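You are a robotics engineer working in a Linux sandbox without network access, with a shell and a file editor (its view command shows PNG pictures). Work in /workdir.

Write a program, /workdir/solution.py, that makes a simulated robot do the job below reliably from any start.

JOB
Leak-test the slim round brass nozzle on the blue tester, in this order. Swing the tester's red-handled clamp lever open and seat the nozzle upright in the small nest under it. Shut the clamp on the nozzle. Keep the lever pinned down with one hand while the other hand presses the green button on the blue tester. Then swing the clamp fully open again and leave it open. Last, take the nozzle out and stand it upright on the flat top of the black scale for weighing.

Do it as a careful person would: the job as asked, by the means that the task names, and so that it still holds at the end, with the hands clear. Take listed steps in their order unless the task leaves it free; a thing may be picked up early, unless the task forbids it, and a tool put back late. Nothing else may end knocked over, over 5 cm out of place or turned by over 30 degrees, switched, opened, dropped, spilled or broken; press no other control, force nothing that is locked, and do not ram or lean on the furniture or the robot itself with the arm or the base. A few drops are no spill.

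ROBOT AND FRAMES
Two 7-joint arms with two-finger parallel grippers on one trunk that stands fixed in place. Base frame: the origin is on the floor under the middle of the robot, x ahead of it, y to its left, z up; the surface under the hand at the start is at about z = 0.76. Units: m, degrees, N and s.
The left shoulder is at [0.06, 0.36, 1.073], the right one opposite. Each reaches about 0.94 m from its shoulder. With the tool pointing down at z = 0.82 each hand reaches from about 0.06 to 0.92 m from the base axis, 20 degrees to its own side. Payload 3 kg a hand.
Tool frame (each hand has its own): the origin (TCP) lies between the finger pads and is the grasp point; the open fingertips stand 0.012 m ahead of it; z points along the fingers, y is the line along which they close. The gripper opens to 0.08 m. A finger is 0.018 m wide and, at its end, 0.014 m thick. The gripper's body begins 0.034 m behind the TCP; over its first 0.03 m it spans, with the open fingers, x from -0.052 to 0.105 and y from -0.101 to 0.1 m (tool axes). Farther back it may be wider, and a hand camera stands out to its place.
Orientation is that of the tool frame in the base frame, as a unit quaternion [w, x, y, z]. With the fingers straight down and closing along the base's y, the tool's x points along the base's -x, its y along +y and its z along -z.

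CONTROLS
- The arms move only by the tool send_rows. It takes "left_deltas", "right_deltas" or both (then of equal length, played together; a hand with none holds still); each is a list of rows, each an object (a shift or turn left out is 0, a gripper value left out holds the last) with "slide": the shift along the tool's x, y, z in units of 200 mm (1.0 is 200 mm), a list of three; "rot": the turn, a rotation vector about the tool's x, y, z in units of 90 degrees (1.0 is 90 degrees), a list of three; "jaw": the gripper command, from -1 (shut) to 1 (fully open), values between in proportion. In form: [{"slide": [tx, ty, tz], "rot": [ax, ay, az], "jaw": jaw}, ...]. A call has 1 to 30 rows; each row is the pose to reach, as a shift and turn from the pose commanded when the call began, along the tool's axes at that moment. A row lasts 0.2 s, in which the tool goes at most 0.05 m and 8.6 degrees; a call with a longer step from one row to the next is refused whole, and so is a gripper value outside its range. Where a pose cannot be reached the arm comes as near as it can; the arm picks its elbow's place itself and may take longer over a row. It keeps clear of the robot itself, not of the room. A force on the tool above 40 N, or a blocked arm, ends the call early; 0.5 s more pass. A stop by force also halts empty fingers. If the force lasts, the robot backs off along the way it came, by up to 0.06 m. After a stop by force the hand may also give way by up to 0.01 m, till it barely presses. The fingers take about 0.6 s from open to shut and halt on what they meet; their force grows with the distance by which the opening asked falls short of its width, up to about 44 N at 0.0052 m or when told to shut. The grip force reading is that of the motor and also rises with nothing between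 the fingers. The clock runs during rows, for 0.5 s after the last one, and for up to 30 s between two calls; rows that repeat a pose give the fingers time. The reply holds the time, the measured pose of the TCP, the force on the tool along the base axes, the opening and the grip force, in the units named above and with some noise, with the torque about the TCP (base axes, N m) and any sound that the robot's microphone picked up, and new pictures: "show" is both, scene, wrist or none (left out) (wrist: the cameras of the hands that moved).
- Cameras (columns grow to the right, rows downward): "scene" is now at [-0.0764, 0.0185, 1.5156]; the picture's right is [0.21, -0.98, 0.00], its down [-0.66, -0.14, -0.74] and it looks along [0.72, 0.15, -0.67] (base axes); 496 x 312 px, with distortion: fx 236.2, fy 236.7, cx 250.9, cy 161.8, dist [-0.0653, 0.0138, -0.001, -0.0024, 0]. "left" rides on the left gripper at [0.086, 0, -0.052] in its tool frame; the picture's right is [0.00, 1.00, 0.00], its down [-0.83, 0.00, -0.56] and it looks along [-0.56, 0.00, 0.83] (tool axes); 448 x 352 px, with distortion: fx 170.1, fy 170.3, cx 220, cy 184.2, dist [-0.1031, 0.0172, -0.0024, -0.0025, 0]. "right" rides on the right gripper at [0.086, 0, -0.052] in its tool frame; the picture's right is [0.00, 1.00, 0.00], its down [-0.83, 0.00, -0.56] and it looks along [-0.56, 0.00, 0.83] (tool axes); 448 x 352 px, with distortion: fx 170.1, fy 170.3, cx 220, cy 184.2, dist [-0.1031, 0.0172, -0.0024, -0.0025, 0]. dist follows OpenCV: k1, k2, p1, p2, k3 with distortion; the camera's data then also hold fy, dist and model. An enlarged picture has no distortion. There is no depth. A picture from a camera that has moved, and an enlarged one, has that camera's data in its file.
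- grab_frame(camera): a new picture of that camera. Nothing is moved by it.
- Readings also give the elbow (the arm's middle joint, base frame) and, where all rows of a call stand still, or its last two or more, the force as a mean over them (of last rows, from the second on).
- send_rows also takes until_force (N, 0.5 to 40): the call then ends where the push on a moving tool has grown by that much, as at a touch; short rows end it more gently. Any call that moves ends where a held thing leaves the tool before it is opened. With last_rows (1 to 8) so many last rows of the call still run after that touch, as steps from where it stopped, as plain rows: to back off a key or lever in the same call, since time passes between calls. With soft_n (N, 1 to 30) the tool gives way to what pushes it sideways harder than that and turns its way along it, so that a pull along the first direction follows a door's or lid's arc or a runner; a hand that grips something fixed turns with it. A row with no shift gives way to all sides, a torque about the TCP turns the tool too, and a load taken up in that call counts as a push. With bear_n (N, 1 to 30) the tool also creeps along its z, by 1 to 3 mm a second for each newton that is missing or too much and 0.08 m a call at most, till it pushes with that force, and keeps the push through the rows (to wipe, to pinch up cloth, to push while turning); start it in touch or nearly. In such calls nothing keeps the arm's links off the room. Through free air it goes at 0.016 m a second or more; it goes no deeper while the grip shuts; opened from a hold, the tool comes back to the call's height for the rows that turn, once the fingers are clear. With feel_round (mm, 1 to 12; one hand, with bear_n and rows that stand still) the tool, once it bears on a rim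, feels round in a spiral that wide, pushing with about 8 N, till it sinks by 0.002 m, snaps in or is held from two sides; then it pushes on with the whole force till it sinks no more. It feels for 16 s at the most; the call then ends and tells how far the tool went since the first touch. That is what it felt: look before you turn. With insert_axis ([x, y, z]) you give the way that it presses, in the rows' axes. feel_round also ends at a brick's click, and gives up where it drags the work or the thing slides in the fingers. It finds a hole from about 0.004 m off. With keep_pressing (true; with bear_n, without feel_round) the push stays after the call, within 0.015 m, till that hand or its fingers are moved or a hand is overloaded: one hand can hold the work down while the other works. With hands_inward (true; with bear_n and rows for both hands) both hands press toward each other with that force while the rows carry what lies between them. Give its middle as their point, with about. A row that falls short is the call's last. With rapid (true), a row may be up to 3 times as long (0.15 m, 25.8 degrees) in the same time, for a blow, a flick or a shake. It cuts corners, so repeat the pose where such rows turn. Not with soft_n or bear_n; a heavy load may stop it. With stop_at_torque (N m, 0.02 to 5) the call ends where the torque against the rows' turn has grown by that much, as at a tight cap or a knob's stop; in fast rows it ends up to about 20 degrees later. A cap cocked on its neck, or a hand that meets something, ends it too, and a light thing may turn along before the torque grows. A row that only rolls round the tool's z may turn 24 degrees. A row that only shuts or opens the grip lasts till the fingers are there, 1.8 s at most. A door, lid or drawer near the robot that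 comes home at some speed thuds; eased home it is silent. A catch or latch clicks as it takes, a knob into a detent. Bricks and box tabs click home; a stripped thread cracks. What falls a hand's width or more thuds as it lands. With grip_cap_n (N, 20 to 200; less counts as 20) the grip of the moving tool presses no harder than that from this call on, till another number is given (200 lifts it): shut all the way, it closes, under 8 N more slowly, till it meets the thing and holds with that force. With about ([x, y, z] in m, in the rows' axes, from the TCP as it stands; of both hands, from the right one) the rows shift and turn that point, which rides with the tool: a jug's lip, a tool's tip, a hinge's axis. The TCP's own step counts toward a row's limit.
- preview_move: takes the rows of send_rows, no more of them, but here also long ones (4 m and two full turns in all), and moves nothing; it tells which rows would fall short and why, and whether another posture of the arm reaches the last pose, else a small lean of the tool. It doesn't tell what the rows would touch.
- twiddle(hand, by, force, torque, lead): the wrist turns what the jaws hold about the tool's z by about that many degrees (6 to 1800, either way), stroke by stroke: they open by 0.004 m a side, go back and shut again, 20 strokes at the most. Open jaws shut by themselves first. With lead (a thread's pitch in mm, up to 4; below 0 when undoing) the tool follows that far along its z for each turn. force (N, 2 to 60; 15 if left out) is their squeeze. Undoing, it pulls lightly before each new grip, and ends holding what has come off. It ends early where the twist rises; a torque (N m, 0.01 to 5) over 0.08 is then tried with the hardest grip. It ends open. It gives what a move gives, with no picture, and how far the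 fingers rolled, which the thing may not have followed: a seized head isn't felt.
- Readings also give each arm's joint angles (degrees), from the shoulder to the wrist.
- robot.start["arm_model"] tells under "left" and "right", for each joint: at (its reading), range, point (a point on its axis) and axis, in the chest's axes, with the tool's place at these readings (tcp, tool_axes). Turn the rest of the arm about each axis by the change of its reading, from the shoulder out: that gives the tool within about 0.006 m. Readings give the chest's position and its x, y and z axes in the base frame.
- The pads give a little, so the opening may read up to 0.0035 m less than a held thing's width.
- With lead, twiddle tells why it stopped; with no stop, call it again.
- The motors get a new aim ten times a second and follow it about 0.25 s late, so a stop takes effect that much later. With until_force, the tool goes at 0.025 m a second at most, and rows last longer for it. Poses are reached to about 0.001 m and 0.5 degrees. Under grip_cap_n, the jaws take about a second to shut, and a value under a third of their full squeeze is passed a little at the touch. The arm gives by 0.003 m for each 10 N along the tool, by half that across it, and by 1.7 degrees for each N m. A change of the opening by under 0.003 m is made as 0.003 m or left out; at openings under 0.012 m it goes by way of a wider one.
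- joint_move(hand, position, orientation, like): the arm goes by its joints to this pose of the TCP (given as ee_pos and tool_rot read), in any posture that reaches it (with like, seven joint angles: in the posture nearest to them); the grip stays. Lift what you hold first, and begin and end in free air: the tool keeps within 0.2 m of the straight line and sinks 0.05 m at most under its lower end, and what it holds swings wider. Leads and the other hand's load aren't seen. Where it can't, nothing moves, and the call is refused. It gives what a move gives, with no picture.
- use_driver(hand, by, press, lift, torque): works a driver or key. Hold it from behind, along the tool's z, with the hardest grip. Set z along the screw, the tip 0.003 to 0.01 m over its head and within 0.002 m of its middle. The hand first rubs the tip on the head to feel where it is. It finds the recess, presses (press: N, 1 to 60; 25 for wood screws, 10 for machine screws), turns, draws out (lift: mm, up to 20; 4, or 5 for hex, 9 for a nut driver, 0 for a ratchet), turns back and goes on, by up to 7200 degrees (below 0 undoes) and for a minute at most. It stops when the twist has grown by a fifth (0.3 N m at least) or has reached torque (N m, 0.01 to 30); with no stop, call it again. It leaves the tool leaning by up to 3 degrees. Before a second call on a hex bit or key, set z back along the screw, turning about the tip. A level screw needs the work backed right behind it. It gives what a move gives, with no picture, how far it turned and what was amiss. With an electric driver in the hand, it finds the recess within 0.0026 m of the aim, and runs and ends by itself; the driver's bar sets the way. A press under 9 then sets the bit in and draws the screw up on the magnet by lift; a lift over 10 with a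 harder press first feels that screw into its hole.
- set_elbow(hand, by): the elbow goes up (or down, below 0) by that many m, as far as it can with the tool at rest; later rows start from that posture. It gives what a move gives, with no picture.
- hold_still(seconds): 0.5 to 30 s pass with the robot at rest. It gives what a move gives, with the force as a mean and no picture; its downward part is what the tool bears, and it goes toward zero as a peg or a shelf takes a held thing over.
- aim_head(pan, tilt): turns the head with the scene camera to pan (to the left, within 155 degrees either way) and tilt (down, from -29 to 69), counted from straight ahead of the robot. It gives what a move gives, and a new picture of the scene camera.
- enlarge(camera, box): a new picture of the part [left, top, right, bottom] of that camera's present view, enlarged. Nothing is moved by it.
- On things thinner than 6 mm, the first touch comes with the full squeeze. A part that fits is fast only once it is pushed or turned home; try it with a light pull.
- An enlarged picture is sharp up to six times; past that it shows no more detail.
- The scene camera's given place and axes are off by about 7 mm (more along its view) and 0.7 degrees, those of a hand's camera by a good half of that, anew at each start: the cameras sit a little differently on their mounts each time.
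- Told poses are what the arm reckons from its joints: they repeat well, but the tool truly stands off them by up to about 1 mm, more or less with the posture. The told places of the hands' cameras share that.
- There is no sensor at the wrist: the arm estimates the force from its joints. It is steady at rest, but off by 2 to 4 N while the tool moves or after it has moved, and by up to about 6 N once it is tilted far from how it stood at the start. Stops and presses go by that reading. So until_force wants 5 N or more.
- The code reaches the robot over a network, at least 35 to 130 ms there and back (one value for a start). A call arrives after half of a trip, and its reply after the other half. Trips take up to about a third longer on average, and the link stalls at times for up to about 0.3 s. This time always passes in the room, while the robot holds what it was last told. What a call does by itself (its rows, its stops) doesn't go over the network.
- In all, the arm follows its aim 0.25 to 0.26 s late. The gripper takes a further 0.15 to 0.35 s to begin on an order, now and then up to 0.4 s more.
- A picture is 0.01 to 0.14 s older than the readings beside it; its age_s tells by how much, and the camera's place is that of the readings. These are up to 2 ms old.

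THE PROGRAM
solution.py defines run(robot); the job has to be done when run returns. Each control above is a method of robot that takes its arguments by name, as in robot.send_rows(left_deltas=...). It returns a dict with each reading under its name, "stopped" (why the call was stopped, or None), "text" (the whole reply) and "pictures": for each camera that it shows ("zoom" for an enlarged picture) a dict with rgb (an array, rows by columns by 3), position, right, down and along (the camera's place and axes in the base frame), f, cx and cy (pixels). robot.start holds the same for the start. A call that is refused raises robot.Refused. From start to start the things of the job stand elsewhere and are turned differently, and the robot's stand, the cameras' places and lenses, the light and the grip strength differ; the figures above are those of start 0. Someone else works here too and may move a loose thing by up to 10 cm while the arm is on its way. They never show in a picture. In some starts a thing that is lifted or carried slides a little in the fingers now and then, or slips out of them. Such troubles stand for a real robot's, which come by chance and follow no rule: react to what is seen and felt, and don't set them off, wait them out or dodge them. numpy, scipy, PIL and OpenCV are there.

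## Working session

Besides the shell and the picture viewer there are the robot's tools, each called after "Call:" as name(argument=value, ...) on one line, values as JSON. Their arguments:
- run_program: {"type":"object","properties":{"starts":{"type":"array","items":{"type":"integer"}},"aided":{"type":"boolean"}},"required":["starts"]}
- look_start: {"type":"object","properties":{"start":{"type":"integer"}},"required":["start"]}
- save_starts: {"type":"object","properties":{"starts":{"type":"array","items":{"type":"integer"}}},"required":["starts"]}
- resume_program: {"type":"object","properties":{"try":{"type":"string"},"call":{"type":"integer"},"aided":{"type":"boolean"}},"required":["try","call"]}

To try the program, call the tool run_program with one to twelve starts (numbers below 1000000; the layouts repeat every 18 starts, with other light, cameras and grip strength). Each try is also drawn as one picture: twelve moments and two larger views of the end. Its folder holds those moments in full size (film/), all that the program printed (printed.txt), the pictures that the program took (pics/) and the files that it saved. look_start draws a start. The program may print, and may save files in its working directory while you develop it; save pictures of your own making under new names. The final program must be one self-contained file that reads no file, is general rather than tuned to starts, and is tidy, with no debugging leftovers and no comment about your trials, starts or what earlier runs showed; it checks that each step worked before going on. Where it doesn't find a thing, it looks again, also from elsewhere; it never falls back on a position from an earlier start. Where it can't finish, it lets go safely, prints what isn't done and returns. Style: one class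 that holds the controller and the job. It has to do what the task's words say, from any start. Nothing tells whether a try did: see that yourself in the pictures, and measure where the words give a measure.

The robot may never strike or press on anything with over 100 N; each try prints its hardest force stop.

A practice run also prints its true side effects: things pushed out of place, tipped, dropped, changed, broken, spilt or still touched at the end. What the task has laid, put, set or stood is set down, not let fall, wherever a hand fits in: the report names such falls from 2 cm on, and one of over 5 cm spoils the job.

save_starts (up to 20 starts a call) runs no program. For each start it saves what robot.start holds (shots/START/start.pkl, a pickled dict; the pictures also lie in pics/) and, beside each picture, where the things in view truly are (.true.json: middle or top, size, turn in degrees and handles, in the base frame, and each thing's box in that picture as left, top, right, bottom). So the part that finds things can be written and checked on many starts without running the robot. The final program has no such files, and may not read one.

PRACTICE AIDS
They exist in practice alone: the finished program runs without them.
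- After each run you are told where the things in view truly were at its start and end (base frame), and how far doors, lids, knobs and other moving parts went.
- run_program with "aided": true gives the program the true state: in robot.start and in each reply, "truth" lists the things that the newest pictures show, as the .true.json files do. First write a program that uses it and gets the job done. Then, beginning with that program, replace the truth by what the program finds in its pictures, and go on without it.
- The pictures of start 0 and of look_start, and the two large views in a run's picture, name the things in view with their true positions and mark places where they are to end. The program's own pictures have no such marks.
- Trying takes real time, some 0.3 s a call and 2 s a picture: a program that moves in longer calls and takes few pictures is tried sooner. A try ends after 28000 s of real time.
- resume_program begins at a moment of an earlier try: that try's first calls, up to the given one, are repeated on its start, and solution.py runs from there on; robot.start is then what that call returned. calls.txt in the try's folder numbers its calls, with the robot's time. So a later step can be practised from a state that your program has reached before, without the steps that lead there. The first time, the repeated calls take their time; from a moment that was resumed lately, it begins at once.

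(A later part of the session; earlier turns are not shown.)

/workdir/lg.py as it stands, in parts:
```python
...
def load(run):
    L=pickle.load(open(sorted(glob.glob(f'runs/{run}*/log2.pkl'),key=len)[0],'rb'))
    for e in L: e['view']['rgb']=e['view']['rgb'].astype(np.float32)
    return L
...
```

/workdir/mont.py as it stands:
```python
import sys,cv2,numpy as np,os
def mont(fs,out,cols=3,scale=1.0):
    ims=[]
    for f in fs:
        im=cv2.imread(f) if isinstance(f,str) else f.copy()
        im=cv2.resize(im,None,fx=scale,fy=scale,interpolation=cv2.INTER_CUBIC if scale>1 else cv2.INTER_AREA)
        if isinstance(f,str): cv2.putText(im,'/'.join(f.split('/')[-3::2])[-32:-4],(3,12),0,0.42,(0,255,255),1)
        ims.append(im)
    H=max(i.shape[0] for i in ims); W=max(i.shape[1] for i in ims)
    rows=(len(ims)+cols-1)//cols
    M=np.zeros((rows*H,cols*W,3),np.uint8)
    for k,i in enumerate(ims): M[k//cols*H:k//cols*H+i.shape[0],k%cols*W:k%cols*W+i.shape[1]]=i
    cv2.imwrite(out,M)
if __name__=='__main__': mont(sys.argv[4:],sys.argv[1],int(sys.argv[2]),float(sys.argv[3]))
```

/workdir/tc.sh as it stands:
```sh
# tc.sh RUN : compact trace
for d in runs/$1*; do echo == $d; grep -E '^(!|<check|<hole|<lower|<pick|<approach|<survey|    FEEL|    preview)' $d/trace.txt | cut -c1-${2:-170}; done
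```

```bash
cd /workdir; bash tc.sh 013 200
```

```text
== runs/013_start21
<survey [0.585, -0.0999, 0.7961, -0.0853] ([-0.0022, -0.001, -0.001, 0.0165, -0.0085, 0.0108] [-0.0002, 0.0014, -0.0023, -0.0008, -0.0117, -0.0022] [0.0039, -0.0, 0.0031, 0.004, 0.0037, 0.0029])
<approach None ([-0.3044, -0.0687, -0.035] [0.0, 0.0, 1.0]) TRUE [('[-0.3049, -0.0695, -0.0111]', 0)]
<pick ([-0.0014, 0.0012, 0.0399] [0.0, 0.0, -1.0]) foot [-0.3037, -0.0674, -0.035] TRUE [('[-0.3049, -0.0685, -0.0111]', 0)]
<check_hold ([-0.0014, 0.001, 0.0402] [-0.0, 0.0, -1.0]) foot [-0.3036, -0.067, -0.0246] TRUE [('[-0.3049, -0.0675, -0.0001]', 0)]
<check_hold ([-0.0014, 0.0012, 0.04] [-0.0, 0.0, -1.0]) foot [-0.0827, -0.0006, 0.0107] TRUE [('[-0.084, -0.0012, 0.0349]', 0)]
<check_hold ([-0.0014, 0.001, 0.0399] [0.0, 0.0, -1.0]) foot [-0.0401, -0.0001, 0.0229] TRUE [('[-0.041, -0.0011, 0.0469]', 0)]
<check_hold ([-0.0014, 0.001, 0.04] [0.0, 0.0, -1.0]) foot [0.0001, -0.0, 0.0229] TRUE [('[-0.001, -0.0011, 0.0469]', 0)]
<check_hold ([-0.0014, 0.001, 0.0397] [0.0, 0.0, -1.0]) foot [0.0001, 0.0001, 0.0232] TRUE [('[-0.001, -0.0011, 0.0469]', 0)]
<hole [0.0002, 0.0007, 0.0]
<lower 0.0002867
!ease_lever RuntimeError('the left arm stopped: stopped in row 3 (left hand): the held thing left the tool; the commanded pose is now the measured one')
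!shut_clamp RuntimeError('the left arm stopped: stopped in row 3 (left hand): the held thing left the tool; the commanded pose is now the measured one')
<approach None ([-0.0003, 0.0001, -0.0] [0.0, 0.0, 1.0]) TRUE [('[-0.001, -0.0011, 0.0239]', 0)]
<pick ([-0.0, 0.001, 0.0408] [-0.002, 0.0, -1.0]) foot [-0.0004, 0.001, -0.0] TRUE [('[-0.001, -0.0001, 0.0239]', 0)]
<check_hold ([-0.0, 0.0011, 0.0402] [-0.002, 0.0, -1.0]) foot [-0.0009, 0.0011, 0.0234] TRUE [('[-0.001, -0.0001, 0.0469]', 0)]
<check_hold ([-0.0, 0.0011, 0.0405] [-0.002, 0.0, -1.0]) foot [-0.0003, 0.1243, -0.0066] TRUE [('[-0.0002, 0.1239, 0.0169]', 0)]
<check_hold ([-0.0, 0.001, 0.0404] [-0.002, 0.0, -1.0]) foot [0.0778, 0.225, -0.0059] TRUE [('[0.0776, 0.2241, 0.0179]', 0)]
<lower -0.01643
== runs/013_start22
<survey [0.6353, -0.1002, 0.7952, -0.0073] ([0.0011, 0.0018, -0.0062, -0.0056, 0.0058, -0.0002] [-0.0001, 0.0019, -0.0058, -0.001, 0.0075, -0.0057] [0.0047, -0.0027, -0.0069, 0.0065, 0.0054, -0.0047])
<approach None ([-0.2124, -0.2195, -0.035] [0.0, 0.0, 1.0]) TRUE [('[-0.2133, -0.2178, -0.0102]', 0)]
<pick ([-0.0005, 0.0006, 0.04] [0.0014, -0.0042, -1.0]) foot [-0.2124, -0.2199, -0.035] TRUE [('[-0.2133, -0.2178, -0.0102]', 0)]
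<check_hold ([-0.0005, 0.001, 0.0405] [0.0014, -0.0042, -1.0]) foot [-0.2117, -0.2198, -0.0246] TRUE [('[-0.2123, -0.2178, 0.0008]', 0)]
!carry RuntimeError('the right arm stopped: stopped in row 4 (right hand): the held thing left the tool; the commanded pose is now the measured one')
!put_in_nest RuntimeError('the right arm stopped: stopped in row 4 (right hand): the held thing left the tool; the commanded pose is now the measured one')
!seat_nozzle RuntimeError('the right arm stopped: stopped in row 4 (right hand): the held thing left the tool; the commanded pose is now the measured one')
<approach None ([-0.1977, -0.2085, -0.035] [0.0, 0.0, 1.0]) TRUE [('[-0.1983, -0.2068, -0.0102]', 0)]
<pick ([-0.0006, 0.0012, 0.0394] [0.0043, -0.0071, -1.0]) foot [-0.1969, -0.2088, -0.035] TRUE [('[-0.1983, -0.2068, -0.0102]', 1)]
<check_hold ([-0.0006, 0.0009, 0.0393] [0.0043, -0.0071, -1.0]) foot [-0.1973, -0.2091, -0.024] TRUE [('[-0.1983, -0.2068, 0.0008]', 0)]
<check_hold ([-0.0006, 0.0007, 0.0398] [0.0043, -0.0071, -1.0]) foot [-0.0832, 0.0001, 0.0109] TRUE [('[-0.0853, 0.0002, 0.0358]', 0)]
<check_hold ([-0.0006, 0.0004, 0.0399] [0.0043, -0.0071, -1.0]) foot [-0.0398, -0.0008, 0.0231] TRUE [('[-0.0413, -0.0008, 0.0478]', 0)]
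<check_hold ([-0.0006, 0.0006, 0.0396] [0.0043, -0.0071, -1.0]) foot [-0.0, -0.0004, 0.023] TRUE [('[-0.0013, -0.0008, 0.0478]', 0)]
<check_hold ([-0.0006, 0.0006, 0.0395] [0.0043, -0.0071, -1.0]) foot [-0.0, -0.0004, 0.0231] TRUE [('[-0.0013, -0.0008, 0.0478]', 0)]
<hole [0.0008, 0.0002, 0.0]
<check_hold ([-0.0006, 0.0004, 0.0396] [0.0043, -0.0071, -1.0]) foot [0.0009, -0.0007, 0.0227] TRUE [('[-0.0003, -0.0008, 0.0478]', 0)]
<hole [0.001, -0.0, 0.0]
<lower -7.617e-05
<approach None ([0.0005, 0.0005, -0.0] [0.0, 0.0, 1.0]) TRUE [('[-0.0003, 0.0002, 0.0248]', 0)]
<pick ([-0.0007, 0.0003, 0.0399] [0.0, 0.0, -1.0]) foot [0.0008, 0.0013, -0.0] TRUE [('[-0.0003, 0.0012, 0.0248]', 0)]
<check_hold ([-0.0007, 0.0005, 0.0397] [0.0, -0.0, -1.0]) foot [0.0013, 0.0015, 0.0227] TRUE [('[-0.0003, 0.0012, 0.0478]', 0)]
<check_hold ([-0.0007, 0.0006, 0.04] [0.0, -0.0, -1.0]) foot [-0.0675, 0.1311, -0.0058] TRUE [('[-0.0694, 0.1312, 0.0188]', 0)]
<check_hold ([-0.0007, 0.0003, 0.0401] [-0.0, -0.0, -1.0]) foot [-0.1197, 0.2339, -0.0059] TRUE [('[-0.1214, 0.2342, 0.0188]', 0)]
<lower -0.01719
== runs/013_start24
<survey [0.5843, -0.1007, 0.7951, 0.0892] ([0.0011, -0.0031, 0.0048, -0.0077, -0.0039, 0.0005] [-0.0032, -0.0002, -0.0039, -0.0062, 0.0011, -0.0003] [-0.0029, -0.0028, 0.0012, 0.001, -0.0016, -0.0005]
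<approach None ([-0.1944, -0.09, -0.035] [0.0, 0.0, 1.0]) TRUE [('[-0.1945, -0.09, -0.0101]', 0)]
<pick ([-0.001, 0.0, 0.0397] [0.0, -0.002, -1.0]) foot [-0.1936, -0.0901, -0.035] TRUE [('[-0.1945, -0.09, -0.0101]', 0)]
<check_hold ([-0.001, -0.0001, 0.0397] [0.0, -0.002, -1.0]) foot [-0.1933, -0.09, -0.0242] TRUE [('[-0.1945, -0.09, 0.0009]', 0)]
<check_hold ([-0.001, -0.0, 0.0396] [0.0, -0.002, -1.0]) foot [-0.0868, -0.0407, 0.0105] TRUE [('[-0.0874, -0.0412, 0.0359]', 0)]
<check_hold ([-0.001, -0.0, 0.0393] [0.0, -0.002, -1.0]) foot [-0.0394, -0.0181, 0.024] TRUE [('[-0.0403, -0.0182, 0.0489]', 0)]
<check_hold ([-0.001, 0.0001, 0.0396] [0.0, -0.002, -1.0]) foot [0.0002, 0.0, 0.023] TRUE [('[-0.0003, -0.0003, 0.0479]', 0)]
<check_hold ([-0.001, -0.0002, 0.0394] [0.0, -0.002, -1.0]) foot [0.0002, -0.0002, 0.0231] TRUE [('[-0.0003, -0.0003, 0.0479]', 0)]
<hole [0.0009, 0.0006, 0.0]
<check_hold ([-0.001, -0.0001, 0.0396] [0.0, -0.002, -1.0]) foot [0.0012, -0.0001, 0.0228] TRUE [('[0.0007, -0.0003, 0.0479]', 0)]
<hole [0.001, 0.0005, 0.0]
<lower -3.484e-05
<approach None ([-0.0006, 0.0012, -0.0] [0.0, 0.0, 1.0]) TRUE [('[-0.0003, 0.0017, 0.0249]', 0)]
<pick ([-0.0003, 0.0004, 0.0401] [0.004, 0.004, -1.0]) foot [-0.0007, 0.0023, -0.0] TRUE [('[-0.0003, 0.0027, 0.0249]', 0)]
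<check_hold ([-0.0003, 0.0007, 0.0396] [0.004, 0.004, -1.0]) foot [-0.0008, 0.0024, 0.0233] TRUE [('[-0.0003, 0.0027, 0.0479]', 0)]
<check_hold ([-0.0003, 0.0006, 0.0403] [0.004, 0.004, -1.0]) foot [-0.0445, 0.1263, -0.0071] TRUE [('[-0.0441, 0.1268, 0.0179]', 1)]
<check_hold ([-0.0003, 0.0003, 0.0399] [0.004, 0.004, -1.0]) foot [-0.081, 0.2281, -0.0055] TRUE [('[-0.081, 0.2288, 0.0199]', 0)]
<lower -0.0167
== runs/013_start26
<survey [0.634, 0.0013, 0.7946, 0.2024] ([-0.0025, -0.0018, 0.008, -0.0041, -0.0081, -0.0101] [-0.002, 0.0, 0.0016, -0.0026, 0.0102, -0.0046] [-0.0034, -0.0001, -0.0044, -0.0035, 0.0111, -0.0033])
<approach None ([-0.1874, -0.1563, -0.035] [0.0, 0.0, 1.0]) TRUE [('[-0.1876, -0.1577, -0.0096]', 0)]
<pick ([-0.0004, 0.0013, 0.0402] [0.002, -0.004, -1.0]) foot [-0.1874, -0.1548, -0.035] TRUE [('[-0.1876, -0.1567, -0.0096]', 0)]
<check_hold ([-0.0004, 0.0011, 0.0403] [0.002, -0.004, -1.0]) foot [-0.1874, -0.1545, -0.0245] TRUE [('[-0.1876, -0.1557, 0.0014]', 0)]
<check_hold ([-0.0004, 0.0014, 0.0405] [0.002, -0.004, -1.0]) foot [-0.0839, -0.0002, 0.0118] TRUE [('[-0.084, -0.002, 0.0374]', 0)]
<check_hold ([-0.0004, 0.0012, 0.0402] [0.002, -0.004, -1.0]) foot [-0.0399, -0.0003, 0.024] TRUE [('[-0.04, -0.0012, 0.0494]', 0)]
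<check_hold ([-0.0004, 0.0012, 0.0408] [0.002, -0.004, -1.0]) foot [-0.0001, 0.0008, 0.0219] TRUE [('[-0.001, -0.0003, 0.0484]', 0)]
<check_hold ([-0.0004, 0.0011, 0.0407] [0.002, -0.004, -1.0]) foot [-0.0001, 0.0008, 0.0221] TRUE [('[-0.0, -0.0003, 0.0484]', 0)]
<hole [0.0007, 0.0, 0.0]
<check_hold ([-0.0004, 0.0012, 0.0407] [0.002, -0.004, -1.0]) foot [0.001, -0.0005, 0.0231] TRUE [('[0.001, -0.0023, 0.0494]', 0)]
<hole [0.0007, 0.0001, 0.0]
<lower -0.0004892
<approach None ([-0.0002, 0.0, -0.0] [0.0, 0.0, 1.0]) TRUE [('[-0.0, -0.0013, 0.0254]', 0)]
<pick ([-0.0003, 0.0013, 0.04] [0.004, -0.004, -1.0]) foot [0.0001, 0.0017, -0.0] TRUE [('[-0.0, -0.0003, 0.0254]', 0)]
<check_hold ([-0.0003, 0.0014, 0.04] [0.004, -0.004, -1.0]) foot [-0.0004, 0.0018, 0.023] TRUE [('[-0.0, -0.0003, 0.0484]', 0)]
<check_hold ([-0.0003, 0.0014, 0.0402] [0.004, -0.004, -1.0]) foot [-0.0489, 0.1316, -0.0062] TRUE [('[-0.0486, 0.1299, 0.0194]', 0)]
<check_hold ([-0.0003, 0.0013, 0.0402] [0.004, -0.004, -1.0]) foot [-0.0872, 0.2303, -0.0063] TRUE [('[-0.0862, 0.229, 0.0194]', 0)]
<lower -0.01697
== runs/013_start28
<survey [0.5854, -0.0504, 0.7952, -0.0855] ([-0.0001, -0.0014, 0.0, 0.0095, -0.001, 0.0003] [0.0015, -0.0049, -0.0024, -0.0002, 0.0059, -0.0044] [0.0021, 0.002, 0.0003, 0.0056, -0.0029, 0.0008])
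<approach None ([-0.2794, -0.0848, -0.035] [0.0, 0.0, 1.0]) TRUE [('[-0.2802, -0.085, -0.0102]', 0)]
<pick ([-0.0005, 0.0003, 0.0396] [-0.002, -0.006, -1.0]) foot [-0.2791, -0.0849, -0.035] TRUE [('[-0.2802, -0.085, -0.0102]', 0)]
<check_hold ([-0.0005, 0.0007, 0.0398] [-0.002, -0.006, -1.0]) foot [-0.2795, -0.084, -0.0247] TRUE [('[-0.2812, -0.085, 0.0008]', 0)]
<check_hold ([-0.0005, 0.0007, 0.0398] [-0.002, -0.006, -1.0]) foot [-0.0847, -0.0247, 0.0114] TRUE [('[-0.0863, -0.0257, 0.0358]', 0)]
<check_hold ([-0.0005, 0.0005, 0.0397] [-0.002, -0.006, -1.0]) foot [-0.0416, -0.0123, 0.0228] TRUE [('[-0.0433, -0.0126, 0.0478]', 0)]
<check_hold ([-0.0005, 0.0005, 0.04] [-0.002, -0.006, -1.0]) foot [0.0005, -0.0001, 0.0225] TRUE [('[-0.0004, -0.0006, 0.0478]', 0)]
<check_hold ([-0.0005, 0.0006, 0.0401] [-0.002, -0.006, -1.0]) foot [0.0005, -0.0, 0.0224] TRUE [('[-0.0004, -0.0006, 0.0478]', 0)]
<hole [0.0001, 0.0007, 0.0]
<lower -5.048e-05
<approach None ([-0.0009, 0.0006, -0.0] [0.0, 0.0, 1.0]) TRUE [('[-0.0014, 0.0004, 0.0248]', 0)]
<pick ([-0.0007, 0.0004, 0.0401] [-0.002, -0.002, -1.0]) foot [-0.0001, 0.0014, -0.0] TRUE [('[-0.0014, 0.0014, 0.0248]', 0)]
<check_hold ([-0.0007, 0.0003, 0.0402] [-0.002, -0.002, -1.0]) foot [-0.0006, 0.0011, 0.0228] TRUE [('[-0.0024, 0.0014, 0.0478]', 0)]
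<check_hold ([-0.0007, 0.0005, 0.0403] [-0.002, -0.002, -1.0]) foot [-0.0007, 0.176, -0.0053] TRUE [('[-0.0026, 0.1754, 0.0198]', 0)]
<check_hold ([-0.0007, 0.0006, 0.0403] [-0.002, -0.002, -1.0]) foot [0.0448, 0.2763, -0.0058] TRUE [('[0.0432, 0.2755, 0.0188]', 0)]
<lower -0.01707
!weigh_nozzle RuntimeError("the nozzle doesn't stand on the scale")
<approach None ([0.094, 0.2745, -0.017] [0.0, 0.0, 1.0]) TRUE [('[0.0932, 0.2736, 0.0078]', 0)]
<pick ([0.0, 0.0006, 0.0403] [-0.002, -0.004, -1.0]) foot [0.0942, 0.275, -0.017] TRUE [('[0.0932, 0.2746, 0.0078]', 0)]
<check_hold ([0.0, 0.0001, 0.0401] [-0.002, -0.004, -1.0]) foot [0.0941, 0.2745, -0.0061] TRUE [('[0.0932, 0.2746, 0.0188]', 0)]
<check_hold ([0.0, 0.0007, 0.04] [-0.002, -0.004, -1.0]) foot [0.0449, 0.2759, -0.0055] TRUE [('[0.0442, 0.2755, 0.0188]', 0)]
<lower -0.0166
== runs/013_start35
<survey [0.6344, -0.101, 0.7945, 0.0502] ([0.0028, -0.0003, 0.0066, -0.0121, 0.0056, -0.0015] [0.0017, 0.0011, 0.0066, -0.0011, 0.0038, 0.0006] [0.0016, 0.0008, 0.0073, -0.0064, -0.0072, 0.0043])
<approach None ([-0.2226, 0.0043, -0.035] [0.0, 0.0, 1.0]) TRUE [('[-0.2223, 0.0052, -0.0095]', 0)]
<pick ([0.0005, -0.0008, 0.0401] [0.0, 0.0, -1.0]) foot [-0.2231, 0.0028, -0.035] TRUE [('[-0.2224, 0.0032, -0.0095]', 0)]
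<check_hold ([0.0005, -0.0008, 0.0399] [0.0, 0.0, -1.0]) foot [-0.2232, 0.0031, -0.0247] TRUE [('[-0.2223, 0.0042, 0.0005]', 0)]
<check_hold ([0.0005, -0.0008, 0.0404] [0.0, 0.0, -1.0]) foot [-0.0871, 0.0005, 0.0109] TRUE [('[-0.0864, 0.0011, 0.0365]', 0)]
<check_hold ([0.0005, -0.0008, 0.04] [0.0, 0.0, -1.0]) foot [-0.0401, 0.0005, 0.023] TRUE [('[-0.0394, 0.0011, 0.0485]', 0)]
<check_hold ([0.0005, -0.0008, 0.0402] [0.0, 0.0, -1.0]) foot [-0.0002, -0.0003, 0.0231] TRUE [('[-0.0004, 0.001, 0.0485]', 0)]
<check_hold ([0.0005, -0.0008, 0.0403] [0.0, 0.0, -1.0]) foot [-0.0002, -0.0002, 0.0229] TRUE [('[-0.0004, 0.001, 0.0485]', 0)]
<hole [0.0, 0.0003, 0.0]
<lower -0.0003038
<approach None ([-0.0004, 0.0004, -0.0] [0.0, 0.0, 1.0]) TRUE [('[0.0006, 0.001, 0.0255]', 0)]
<pick ([-0.001, -0.001, 0.0407] [0.0, 0.002, -1.0]) foot [0.0001, -0.0006, 0.0] TRUE [('[0.0006, 0.0, 0.0255]', 0)]
<check_hold ([-0.001, -0.0006, 0.041] [-0.0, 0.002, -1.0]) foot [0.0, -0.0001, 0.0229] TRUE [('[0.0006, 0.001, 0.0485]', 0)]
<check_hold ([-0.001, -0.0006, 0.0408] [-0.0, 0.002, -1.0]) foot [-0.0104, 0.1309, -0.0071] TRUE [('[-0.0102, 0.1321, 0.0185]', 0)]
<check_hold ([-0.001, -0.0007, 0.0411] [0.0, 0.002, -1.0]) foot [-0.0176, 0.2341, -0.0055] TRUE [('[-0.0171, 0.2351, 0.0205]', 0)]
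<lower -0.01714
```

View /workdir/runs/013_start22/film.png

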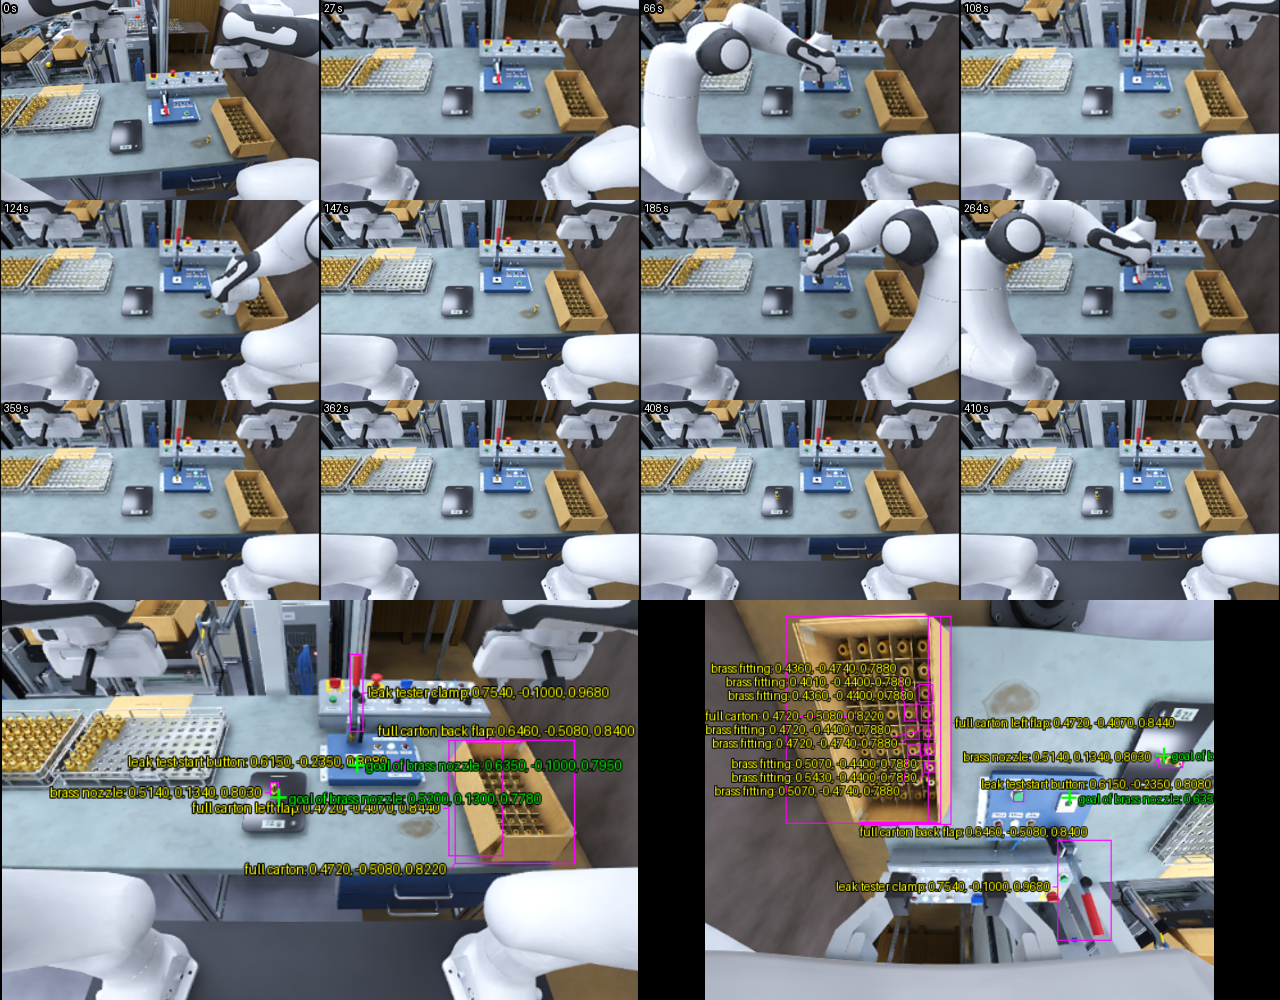

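```bash
cd /workdir && grep -n -A45 '^>shut_clamp' runs/013_start21/trace.txt | cut -c1-210 | head -80; echo; awk '/^>weigh_nozzle/{f=1} f' runs/013_start28/trace.txt | cut -c1-220 | sed -n 40,120p
```

```text
110:>shut_clamp () call97
111->swing_lever (18) call97
112-    98 l t 154.8 [-105.7, 489.6, 353.8] [0.1, -0.1] F [1.5, 0.6, 1.3] op 0.045 0.0 J [-2, -25, -2, 132, -1, 72, -3]  
113-    99 l t 160.0 [103.9, 0.2, 306.7] [0.1, 41.0] F [2.3, 2.1, 0.6] op 0.045 0.1 J [24, 28, 19, 86, -52, 44, 70]  
114-    100 l t 162.2 [143.3, -0.1, 259.5] [0.3, 41.0] F [3.2, 1.6, 0.1] op 0.045 0.0 J [25, 37, 17, 80, -54, 41, 70]  
115-    101 l t 163.9 [143.2, -0.2, 259.4] [-0.0, 41.1] F [2.2, 1.3, 0.1] op 0.0208 18.2 J [25, 37, 17, 80, -54, 41, 70]  
116-    102 l t 169.3 [-82.1, -0.3, 141.7] [-0.0, 0.1] F [-3.3, 0.1, 4.4] op 0.0208 18.1 J [16, 28, 34, 105, -20, 52, 58]  
117-    103 l t 171.1 [-82.2, -0.3, 141.5] [-0.0, 0.1] F [1.9, 0.3, 1.6] op 0.045 0.2 J [16, 28, 34, 106, -20, 52, 58]  
118-    104 l t 173.0 [-79.8, 0.3, 201.1] [-0.0, 0.1] F [0.6, 0.1, -1.2] op 0.045 0.1 J [14, 24, 36, 103, -16, 58, 56]  
119-<lever 20.5 [18.9]
120->ease_lever () call105
121-    106 l t 174.1 [-79.8, 0.3, 201.1] [-0.0, 0.1] F [0.7, 0.2, -1.2] op 0.045 0.0 J [14, 24, 36, 103, -16, 58, 56]  
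122-    107 l t 176.5 [-51.2, 0.5, 191.8] [-0.1, -29.7] F [0.3, -0.1, 1.1] op 0.045 0.1 J [16, 46, 36, 70, -4, 92, 47]  
123-    108 l t 178.8 [-86.1, -0.2, 131.7] [-0.1, -29.3] F [0.7, -1.2, 2.2] op 0.045 0.0 J [14, 43, 36, 84, -3, 80, 47]  
124-    109 l t 180.4 [-86.2, -0.3, 131.6] [-0.1, -29.3] F [0.3, -1.0, 2.0] op 0.0121 22.5 J [14, 43, 36, 84, -3, 80, 47]  
125-    110 l t 181.4 [-94.1, -0.3, 108.7] [-0.2, -24.1] F [2.3, 0.5, 2.5] op 0.0 16.6 J [13, 41, 36, 91, -6, 71, 48] stopped in row 3 (left hand): the held thing left the tool; the commanded pose is now the me
126-!ease_lever RuntimeError('the left arm stopped: stopped in row 3 (left hand): the held thing left the tool; the commanded pose is now the measured one')
127-!shut_clamp RuntimeError('the left arm stopped: stopped in row 3 (left hand): the held thing left the tool; the commanded pose is now the measured one')
128->let_go () call110
129-    111 l t 182.8 [-94.2, -0.3, 108.8] [-0.1, -24.1] F [0.4, -2.1, 1.4] op 0.04 0.1 J [13, 41, 36, 91, -6, 71, 48]  
130-    112 l t 184.9 [-69.9, 0.0, 163.4] [-0.2, -24.1] F [0.6, 0.0, 0.0] op 0.04 0.0 J [14, 40, 36, 84, -5, 80, 48]  
131-    113 l t 190.1 [-105.9, 489.7, 353.6] [0.1, -0.1] F [2.8, -2.1, -0.5] op 0.04 0.0 J [-20, -26, 13, 132, 6, 73, -10]  
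132:>shut_clamp () call114
133-<lever 14.5 [14.5]
134->ease_lever () call115
135-    116 l t 192.7 [-105.9, 489.9, 353.9] [0.1, -0.0] F [1.2, 0.1, 0.1] op 0.045 0.1 J [-2, -25, -2, 132, -1, 72, -3]  
136-    117 l t 197.6 [-63.3, 0.1, 174.8] [0.2, -23.7] F [0.6, 0.3, 1.5] op 0.045 0.0 J [25, 37, 21, 81, 4, 81, 43]  
137-    118 l t 200.0 [-91.0, 0.5, 111.1] [0.1, -23.3] F [2.8, -0.3, 2.0] op 0.045 0.0 J [25, 37, 21, 92, 4, 71, 42]  
138-    119 l t 201.5 [-91.0, 0.6, 111.2] [-0.2, -23.3] F [1.8, 0.3, 2.1] op 0.0 17.2 J [25, 37, 21, 92, 4, 71, 42]  
139-    120 l t 203.1 [-92.4, 0.0, 106.5] [-0.3, -21.2] F [0.5, -0.8, 2.3] op 0.0 17.9 J [26, 36, 20, 94, 3, 68, 42]  
140-    121 l t 204.7 [-94.2, -0.1, 102.2] [-0.1, -19.9] F [-0.5, -0.3, 3.0] op 0.0 17.9 J [26, 35, 20, 95, 2, 66, 43]  
141-    122 l t 206.2 [-95.4, -0.3, 98.2] [-0.2, -18.6] F [1.8, 0.7, 2.6] op 0.0 18.1 J [27, 35, 20, 96, 2, 64, 44]  
142-    123 l t 207.8 [-96.1, -0.1, 94.5] [-0.3, -17.2] F [2.7, -2.5, 0.6] op 0.0 17.9 J [27, 34, 20, 98, 1, 62, 44]  
143-    124 l t 209.3 [-96.9, -0.5, 89.9] [-0.1, -16.1] F [2.1, -0.9, 1.3] op 0.0 18.2 J [27, 34, 20, 99, 1, 60, 44]  
144-    125 l t 210.9 [-99.3, -0.2, 74.2] [-0.2, -15.4] F [4.0, -8.0, -23.4] op 0.0 17.5 J [28, 35, 19, 100, 0, 58, 45]  
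145-    126 l t 212.5 [-99.3, -0.4, 69.3] [0.1, -11.6] F [6.7, -4.8, -23.5] op 0.0 17.8 J [29, 34, 18, 103, -2, 53, 47]  
146-    127 l t 214.0 [-99.0, -0.3, 68.5] [0.1, -10.0] F [-1.9, 2.0, -20.8] op 0.0 18.1 J [30, 33, 18, 104, -3, 51, 47]  click
147-    128 l t 215.6 [-99.0, -0.3, 68.2] [-0.0, -9.4] F [-2.4, 2.4, -15.7] op 0.0 17.9 J [30, 33, 18, 104, -4, 50, 48]  
148-    129 l t 217.2 [-98.8, -0.9, 67.9] [0.0, -9.8] F [-3.4, 5.1, -7.9] op 0.0 17.9 J [30, 33, 18, 104, -3, 51, 47]  
149-    130 l t 218.7 [-98.3, -0.6, 67.4] [0.1, -9.3] F [-3.1, 4.3, -1.0] op 0.0 17.9 J [30, 33, 18, 104, -4, 50, 48]  
150-    131 l t 220.7 [-98.5, -0.6, 67.7] [0.2, -9.3] F [1.4, -0.8, 0.6] op 0.0446 0.0 J [30, 33, 17, 104, -4, 50, 48]  
151-    132 l t 222.7 [-87.2, -1.2, 134.2] [-0.4, -9.8] F [0.4, -0.1, -0.4] op 0.0446 0.0 J [29, 29, 18, 100, -2, 60, 46]  
152-<lever 0.0 [0.3]
153->run_test () call133
154-    134 l t 224.6 [-87.3, -1.1, 134.6] [-0.4, -9.8] F [1.6, -0.3, -1.1] op 0.0 17.9 J [29, 29, 18, 100, -2, 60, 46]  
155-    135 r t 226.4 [-104.7, -290.3, 354.0] [-0.0, 0.2] F [0.5, -0.2, -0.6] op 0.0 18.2 J [-1, -25, -2, 133, -1, 72, -3]  
156-    136 l t 230.8 [-80.6, -0.3, 138.8] [-89.8, 0.0] F [1.3, -0.2, 0.5] op 0.0 18.3 J [19, 28, 30, 106, -18, 51, -33]  
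157-    137 l t 232.5 [-79.9, 0.1, 109.1] [-90.1, -0.0] F [1.4, 1.1, 2.8] op 0.0 18.4 J [20, 30, 29, 106, -19, 48, -32]  
158-    138 l t 235.3 [-80.1, -0.4, 104.0] [-90.3, 0.0] F [-2.3, 4.4, 14.0] op 0.0 18.6 J [20, 31, 29, 106, -20, 48, -32]  
159-    139 r t 240.0 [-20.9, -154.3, 97.2] [89.9, 11.9] F [-0.6, -0.5, -0.2] op 0.0 17.9 J [19, 11, -9, 135, 24, 35, -99]  
160-<lamp_light [129.2148, 99.3164, 107.8984]
161-    141 r t 242.5 [-19.4, -135.4, 41.5] [89.9, 11.9] F [-1.4, -0.9, -0.3] op 0.0 18.4 J [0, 19, 12, 134, 18, 26, -94]  
162-    142 r t 245.1 [-19.7, -135.2, 25.4] [90.2, 12.1] F [0.4, -0.1, 2.5] op 0.0 18.8 J [-3, 22, 15, 134, 16, 23, -94] stopped in row 10 (right hand): the force on the tool changed by as much as was asked; th
163-    144 r t 248.6 [-20.4, -154.7, 95.9] [90.2, 12.1] F [0.2, -0.3, -2.4] op 0.0 17.7 J [-6, 11, 15, 135, 17, 33, -95]  
164-<lamp_light [133.0, 254.4062, 113.5312]
165-    147 r t 253.2 [-20.5, -214.3, 217.3] [89.7, 12.1] F [0.1, -0.1, 0.0] op 0.0 18.2 J [-10, -3, 12, 132, 16, 52, -98]  
166-    148 l t 254.7 [-80.1, 0.7, 152.3] [-89.8, -0.0] F [1.5, 0.2, -0.5] op 0.0 17.6 J [18, 26, 30, 105, -16, 53, -34]  
167-    149 r t 256.1 [-20.3, -215.5, 217.2] [89.7, 12.1] F [0.3, 0.4, -0.3] op 0.045 0.2 J [-10, -3, 12, 132, 16, 52, -98]  
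168->open_clamp () call149
169-    150 l t 262.0 [-104.7, 489.5, 355.2] [-0.0, -0.0] F [0.7, -1.2, -0.1] op 0.0 18.2 J [-12, -25, 7, 132, 3, 73, -7]  
170-    152 r t 267.7 [-103.6, -289.9, 354.3] [0.3, -0.3] F [0.5, -0.7, -2.2] op 0.045 0.0 J [-23, -26, 17, 132, 7, 73, -11]  
171-    pic 43 scene
172-<lever 0.0 [0.3]
173->ease_lever () call155
174-    156 l t 270.7 [-105.9, 489.9, 354.4] [-0.0, -0.0] F [2.4, -0.9, 0.2] op 0.045 0.1 J [-2, -25, -2, 132, -1, 72, -3]  
175-    157 l t 275.6 [-83.6, 0.2, 130.9] [0.3, -8.9] F [0.6, -0.3, 1.3] op 0.045 0.0 J [25, 30, 22, 100, -5, 58, 48]  
176-    158 l t 278.0 [-94.5, -0.6, 62.3] [-0.3, -9.1] F [0.6, 0.1, 1.3] op 0.045 0.1 J [27, 35, 21, 103, -7, 50, 49]  
177-    159 l t 279.4 [-94.4, -0.6, 62.4] [-0.3, -9.1] F [0.5, 0.1, 1.2] op 0.0 15.7 J [27, 35, 21, 103, -7, 50, 49]  

    205 l t 355.3 [93.7, 275.0, 34.4] [0.2, -0.1] F [1.0, -0.5, -0.4] op 0.0147 37.0 J [2, 35, 11, 108, -10, 39, 19]  
>lower () call205
    206 l t 357.7 [94.4, 274.5, 23.2] [0.1, -0.1] F [1.2, -1.5, 1.1] op 0.0147 37.0 J [2, 36, 11, 107, -10, 38, 19] stopped in row 9 (left hand): the force on the tool changed by as much as was asked; the commanded pose 
<lower -0.01707
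>release () call206
    207 l t 359.2 [94.3, 274.5, 23.2] [0.1, -0.1] F [1.1, -1.3, 1.0] op 0.0399 0.1 J [2, 36, 11, 107, -10, 38, 19]  
    208 l t 361.2 [94.0, 273.9, 67.7] [0.1, -0.1] F [1.0, -0.3, -2.3] op 0.0399 0.0 J [1, 31, 12, 108, -9, 42, 18]  
    pic 64 left
<identify (1.052 [0.0937, 0.2743, -0.017] [0.0, 0.0, 1.0])
<see_nozzle view ([0.0937, 0.2743, -0.017] [0.0, 0.0, 1.0]) TRUE [('[0.0932, 0.2736, 0.0078]', 0)]
>search_bench () call210
    211 l t 365.9 [-106.5, 440.1, 355.2] [0.2, 0.1] F [0.6, -1.0, 0.4] op 0.0399 0.1 J [-9, -25, 5, 133, 2, 72, -6]  
    pic 68 scene
<identify (0.9975 [0.0928, 0.2728, -0.017] [0.0, 0.0, 1.0])
<see_nozzle view ([0.0928, 0.2728, -0.017] [0.0, 0.0, 1.0]) TRUE [('[0.0932, 0.2736, 0.0078]', 0)]
<search (0.027 0.279 0.11 0.085 -0.017 0) -0.322
!weigh_nozzle RuntimeError("the nozzle doesn't stand on the scale")
>let_go () call216
>weigh_nozzle () call216
>search_bench () call216
    pic 72 scene
<identify (0.9996 [0.0928, 0.2727, -0.017] [0.0, 0.0, 1.0])
<see_nozzle view ([0.0928, 0.2727, -0.017] [0.0, 0.0, 1.0]) TRUE [('[0.0932, 0.2736, 0.0078]', 0)]
<search (0.027 0.276 0.11 0.085 -0.017 0) -0.322
>approach ([0.045, 0.276, -0.017]) call220
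<choose_grasp (left [0.0928, 0.2727, 0.023, 0.0, 0.0] 0.044 True)
    222 l t 375.2 [92.3, 273.5, 111.6] [0.1, 0.1] F [-0.6, -1.5, -1.2] op 0.0399 0.0 J [6, 26, 7, 108, -5, 46, 16]  
    pic 74 left
<identify (1.008 [0.0935, 0.2745, -0.017] [0.0, 0.0, 1.0])
<see_nozzle view ([0.0935, 0.2745, -0.017] [0.0, 0.0, 1.0]) TRUE [('[0.0932, 0.2736, 0.0078]', 0)]
<choose_grasp (left [0.0935, 0.2745, 0.023, 0.0, 0.0] 0.044 True)
    226 l t 378.1 [93.3, 274.2, 68.1] [0.1, -0.3] F [-0.4, -0.4, 0.6] op 0.0399 0.0 J [6, 31, 7, 108, -5, 42, 15]  
    pic 76 left
<identify (1.054 [0.094, 0.2745, -0.017] [0.0, 0.0, 1.0])
<see_nozzle view ([0.094, 0.2745, -0.017] [0.0, 0.0, 1.0]) TRUE [('[0.0932, 0.2736, 0.0078]', 0)]
<approach None ([0.094, 0.2745, -0.017] [0.0, 0.0, 1.0]) TRUE [('[0.0932, 0.2736, 0.0078]', 0)]
<choose_grasp (left [0.094, 0.2745, 0.023, 0.0, 0.0] 0.044 True)
>pick (left [0.094, 0.2745, 0.023, 0.0, 0.0] 0.044) call229
    230 l t 380.7 [93.3, 274.2, 68.1] [0.1, -0.3] F [-0.4, -0.5, 0.8] op 0.0437 0.0 J [6, 30, 7, 108, -5, 42, 15]  
    231 l t 382.1 [94.4, 274.9, 67.9] [-0.4, 0.1] F [-0.3, 0.7, -0.7] op 0.0437 0.0 J [6, 31, 6, 108, -5, 41, 15]  
    232 l t 385.1 [94.0, 274.6, 23.3] [0.1, -0.0] F [-0.2, -0.6, 0.1] op 0.0437 0.0 J [6, 36, 6, 108, -6, 37, 16]  
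    233 l t 386.5 [94.1, 274.6, 23.3] [0.1, 0.1] F [-0.1, -0.7, 0.3] op 0.0147 36.4 J [6, 36, 6, 108, -6, 37, 16]  
    pic 78 left
<pick ([0.0, 0.0006, 0.0403] [-0.002, -0.004, -1.0]) foot [0.0942, 0.275, -0.017] TRUE [('[0.0932, 0.2746, 0.0078]', 0)]
>put_on ([0.045, 0.276, -0.017]) call235
>carry ([0.045, 0.2754, 0.0233, 0.0, 0.1146]) call235
    236 l t 388.3 [94.1, 274.5, 34.0] [0.1, -0.0] F [0.0, -0.8, -2.2] op 0.0147 37.1 J [6, 34, 6, 108, -5, 38, 16]  
    pic 80 left
<check_hold ([0.0, 0.0001, 0.0401] [-0.002, -0.004, -1.0]) foot [0.0941, 0.2745, -0.0061] TRUE [('[0.0932, 0.2746, 0.0188]', 0)]
    239 l t 391.2 [44.9, 274.9, 34.5] [0.1, -0.0] F [-0.5, -1.1, -1.5] op 0.0147 36.9 J [7, 28, 6, 119, -6, 33, 17]  
    pic 82 left
<check_hold ([0.0, 0.0007, 0.04] [-0.002, -0.004, -1.0]) foot [0.0449, 0.2759, -0.0055] TRUE [('[0.0442, 0.2755, 0.0188]', 0)]
>carry ([0.06, 0.2843, 0.023, 0.0, 0.1146]) call242
    243 l t 394.5 [44.9, 275.1, 33.4] [0.1, 0.1] F [-0.4, -0.3, -3.1] op 0.0147 36.6 J [7, 28, 6, 119, -5, 33, 17]  
    244 l t 396.1 [59.4, 284.1, 34.3] [0.1, 0.1] F [0.3, -2.0, -1.8] op 0.0147 37.0 J [6, 30, 6, 116, -6, 34, 16]  
>lower () call244
    245 l t 398.4 [60.0, 284.5, 23.4] [0.1, 0.1] F [-1.1, -1.3, -0.1] op 0.0147 37.2 J [6, 31, 6, 116, -5, 33, 16] stopped in row 8 (left hand): the force on the tool changed by as much as was asked; the commanded pose n
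<lower -0.0166
>release () call245
    246 l t 399.8 [60.0, 284.5, 23.4] [0.1, 0.1] F [-1.0, -1.3, -0.1] op 0.0399 0.0 J [6, 31, 6, 116, -5, 33, 16]  
    247 l t 401.8 [59.3, 284.1, 68.1] [0.1, 0.1] F [-1.0, -1.1, -0.2] op 0.0399 0.0 J [6, 26, 6, 117, -5, 38, 16]  
    pic 85 left
<identify (1.06 [0.0596, 0.2847, -0.017] [0.0, 0.0, 1.0])
<see_nozzle view ([0.0596, 0.2847, -0.017] [0.0, 0.0, 1.0]) TRUE [('[0.0592, 0.2845, 0.0078]', 0)]
>search_bench () call249
    250 l t 406.7 [-105.4, 441.2, 354.9] [-0.0, 0.0] F [0.9, -1.9, -0.8] op 0.0399 0.1 J [-4, -25, -1, 132, 0, 72, -4]  
    pic 89 scene
<identify (1.007 [0.0593, 0.2832, -0.017] [0.0, 0.0, 1.0])
<see_nozzle view ([0.0593, 0.2832, -0.017] [0.0, 0.0, 1.0]) TRUE [('[0.0592, 0.2845, 0.0078]', 0)]
<search (0.027 0.276 0.11 0.085 -0.017 0) -0.322
```

```bash
cd /workdir && cat t_scale.py; python t_scale.py 013_start28 013_start21 013_start22 013_start24 013_start26 013_start35 2>&1 | tail -50; python - <<'E'
from lg import *
L=load('013_start28')
print([(i,e['tag']) for i,e in enumerate(L) if e['tag']=='put_on'])
E
```

```text
from lg import *
import final,inspect,re
src=inspect.getsource(final.scale_box).replace("def scale_box(view, carton):","def sb(view, carton, ex=None):").replace("        _, score","        if ex is not None: free &= np.linalg.norm(grid[...,:2]-ex[:2],axis=-1)>0.05\n        _, score")
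exec(re.sub("return box if.*","return score,box",src))
for d in sorted(sum([glob.glob(f'runs/{a}*/log2.pkl') for a in sys.argv[1:]],[])):
    L=load(d.split('/')[1]); out=[]; seen=set()
    for e in L:
        if e['tag'] in('search_bench','put_on') and not e['zoom'] and e['tag'] not in seen:
            t=[t for t in e['truth'] or [] if t['name']=='parts scale pan']; seen.add(e['tag'])
            q,b=sb(e['view'],-0.319); c=job(e).local(np.array(t[0]['top']))-[.018,0,0] if t else np.array(b[:3])
            q2,b2=sb(e['view'],-0.319,c); out.append(f"{e['view']['camera'][0]} {q:.2f} {((b[:2]-c[:2])*1000).round()} {b[5]} next {q2:.2f} {np.round(b2[:2]-c[:2],2)}")
    print(d.split('/')[1],' | '.join(out))
013_start21 s 0.91 [-4. -5.] 0 next 0.61 [-0.05 -0.02] | l 0.61 [-4.  4.] 0 next 0.47 [0.07 0.  ]
013_start22 s 0.82 [-5.  4.] 0 next 0.48 [-0.01 -0.08] | r 0.54 [-8.  1.] 0 next 0.51 [ 0.1  -0.08]
013_start24 s 1.00 [-4. -3.] 0 next 0.49 [-0.05 -0.  ] | r 0.61 [-4.  0.] 0 next 0.54 [0.07 0.  ]
013_start26 s 0.83 [-8.  2.] 0 next 0.47 [ 0.09 -0.02] | l 0.57 [28.  2.] 0 next 0.52 [0.07 0.  ]
013_start28 s 0.96 [-7. -2.] 0 next 0.59 [0.04 0.03] | l 0.68 [43. -1.] -5 next 0.60 [ 0.05 -0.  ]
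013_start35 s 0.86 [-9.  3.] 0 next 0.56 [ 0.05 -0.  ] | l 0.54 [32.  3.] 5 next 0.50 [ 0.02 -0.08]
[(62, 'put_on'), (83, 'put_on')]
```

```bash
cd /workdir && for d in runs/013* runs/012*; do echo $d $(grep '^<lever' $d/trace.txt | cut -c8- | tr '\n' '|'); done; for d in runs/013*; do echo $d; grep -A4 '^>ease_lever' $d/trace.txt | awk 'NR%6==5' | cut -c1-110; done
```

```text
runs/013_start21 0.0 [-0.0]|17.5 [18.1]|100.0 [100.0]|20.5 [18.9]|14.5 [14.5]|0.0 [0.3]|0.0 [0.3]|18.0 [18.2]|100.0 [100.0]|
runs/013_start22 0.0 [-0.0]|16.5 [17.5]|100.0 [99.8]|20.0 [18.5]|0.0 [0.3]|0.0 [0.3]|16.5 [17.6]|100.0 [100.0]|
runs/013_start24 0.0 [-0.0]|16.5 [17.4]|100.0 [100.0]|20.0 [18.2]|0.0 [0.3]|0.0 [0.3]|17.0 [17.8]|100.0 [100.0]|
runs/013_start26 0.0 [-0.0]|16.5 [17.2]|100.0 [100.0]|20.5 [19.0]|0.0 [0.3]|0.0 [0.3]|17.0 [17.5]|100.0 [100.0]|
runs/013_start28 0.0 [-0.0]|17.0 [17.6]|100.0 [100.0]|20.0 [18.5]|0.0 [0.3]|0.0 [0.3]|17.0 [17.9]|100.0 [100.0]|
runs/013_start35 0.0 [-0.0]|16.5 [17.4]|100.0 [100.0]|20.5 [18.8]|0.0 [0.3]|0.0 [0.3]|16.5 [17.6]|100.0 [100.0]|
runs/012_start0 0.0 [-0.0]|16.5 [17.7]|99.5 [100.0]|20.5 [19.2]|0.0 [0.3]|0.0 [0.3]|16.5 [17.7]|99.5 [100.0]|
runs/012_start17 0.0 [-0.0]|17.5 [18.0]|100.0 [100.0]|20.5 [18.8]|0.0 [0.3]|0.0 [0.3]|17.5 [18.2]|100.0 [100.0]|
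runs/012_start4 0.0 [-0.0]|16.0 [17.3]|100.0 [100.0]|100.0 [100.0]|19.0 [17.3]|0.0 [0.3]|0.0 [0.3]|16.0 [17.5]|100.0 [100.0]|100.0 [100.0]|
runs/013_start21
    33 l t 62.4 [-95.6, 0.3, 62.7] [-0.0, -8.8] F [0.8, -0.5, 1.2] op 0.0 16.6 J [27, 34, 20, 104, -7, 50, 49]
    109 l t 180.4 [-86.2, -0.3, 131.6] [-0.1, -29.3] F [0.3, -1.0, 2.0] op 0.0121 22.5 J [14, 43, 36, 84, -3, 
    119 l t 201.5 [-91.0, 0.6, 111.2] [-0.2, -23.3] F [1.8, 0.3, 2.1] op 0.0 17.2 J [25, 37, 21, 92, 4, 71, 42
    159 l t 279.4 [-94.4, -0.6, 62.4] [-0.3, -9.1] F [0.5, 0.1, 1.2] op 0.0 15.7 J [27, 35, 21, 103, -7, 50, 4
runs/013_start22
    33 l t 63.9 [-94.7, -0.1, 62.4] [-0.2, -9.1] F [-0.6, 0.0, -0.3] op 0.0 21.7 J [27, 40, 18, 93, -7, 55, 46
    144 l t 234.6 [-86.7, 0.1, 128.9] [-0.2, -28.8] F [-0.9, -0.4, 0.1] op 0.0 20.9 J [18, 50, 31, 70, -4, 86,
    184 l t 314.9 [-95.4, 0.1, 62.3] [0.1, -9.2] F [1.2, 2.1, 1.1] op 0.0 20.9 J [27, 40, 18, 93, -7, 55, 46] 
runs/013_start24
    33 l t 63.1 [-94.8, 0.3, 62.6] [0.2, -8.9] F [0.8, 0.0, 1.5] op 0.0 13.9 J [27, 35, 20, 104, -7, 50, 50]  
    113 l t 184.1 [-86.7, 0.4, 129.5] [-0.1, -29.2] F [2.6, -1.8, -0.8] op 0.0 21.1 J [14, 43, 36, 85, -3, 80,
    153 l t 262.4 [-94.6, 0.9, 62.1] [0.3, -8.9] F [1.9, 2.0, 1.3] op 0.0 21.5 J [27, 35, 21, 104, -7, 50, 50]
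runs/013_start26
    34 l t 61.5 [-95.3, -0.3, 63.2] [-0.1, -9.1] F [0.9, -1.6, 0.3] op 0.0 31.0 J [20, 30, 16, 110, -4, 48, 38
    115 l t 182.5 [-86.8, -0.1, 131.4] [-0.1, -29.5] F [-1.6, -2.4, -0.5] op 0.0 30.9 J [10, 37, 26, 90, 1, 81
    154 l t 257.4 [-94.7, -0.6, 62.5] [-0.2, -8.8] F [1.1, -1.2, -1.4] op 0.0 30.8 J [20, 30, 17, 110, -5, 48,
runs/013_start28
    33 l t 64.2 [-94.4, 0.2, 61.3] [-0.0, -8.7] F [-0.5, -1.4, 0.2] op 0.0 28.3 J [24, 30, 20, 112, -6, 47, 45
    110 l t 187.8 [-86.6, -0.1, 129.8] [-0.2, -29.0] F [-0.7, 0.8, -1.7] op 0.0 28.8 J [10, 37, 34, 94, -1, 77
    150 l t 268.4 [-94.4, -0.3, 62.4] [-0.1, -9.1] F [0.0, 0.9, 1.6] op 0.0 25.4 J [23, 30, 20, 112, -5, 47, 4
runs/013_start35
    33 l t 64.6 [-94.8, 0.4, 62.6] [0.2, -9.1] F [1.7, 0.6, 2.1] op 0.0 17.3 J [27, 40, 18, 94, -7, 55, 46]  
    110 l t 185.9 [-86.2, 0.2, 131.1] [-0.2, -29.7] F [1.2, 0.6, 0.9] op 0.0 17.4 J [18, 51, 31, 69, -4, 87, 4
    150 l t 266.6 [-94.6, 0.6, 63.3] [-0.1, -9.1] F [-0.7, 2.7, 2.2] op 0.0 15.5 J [27, 40, 19, 94, -7, 55, 46
```

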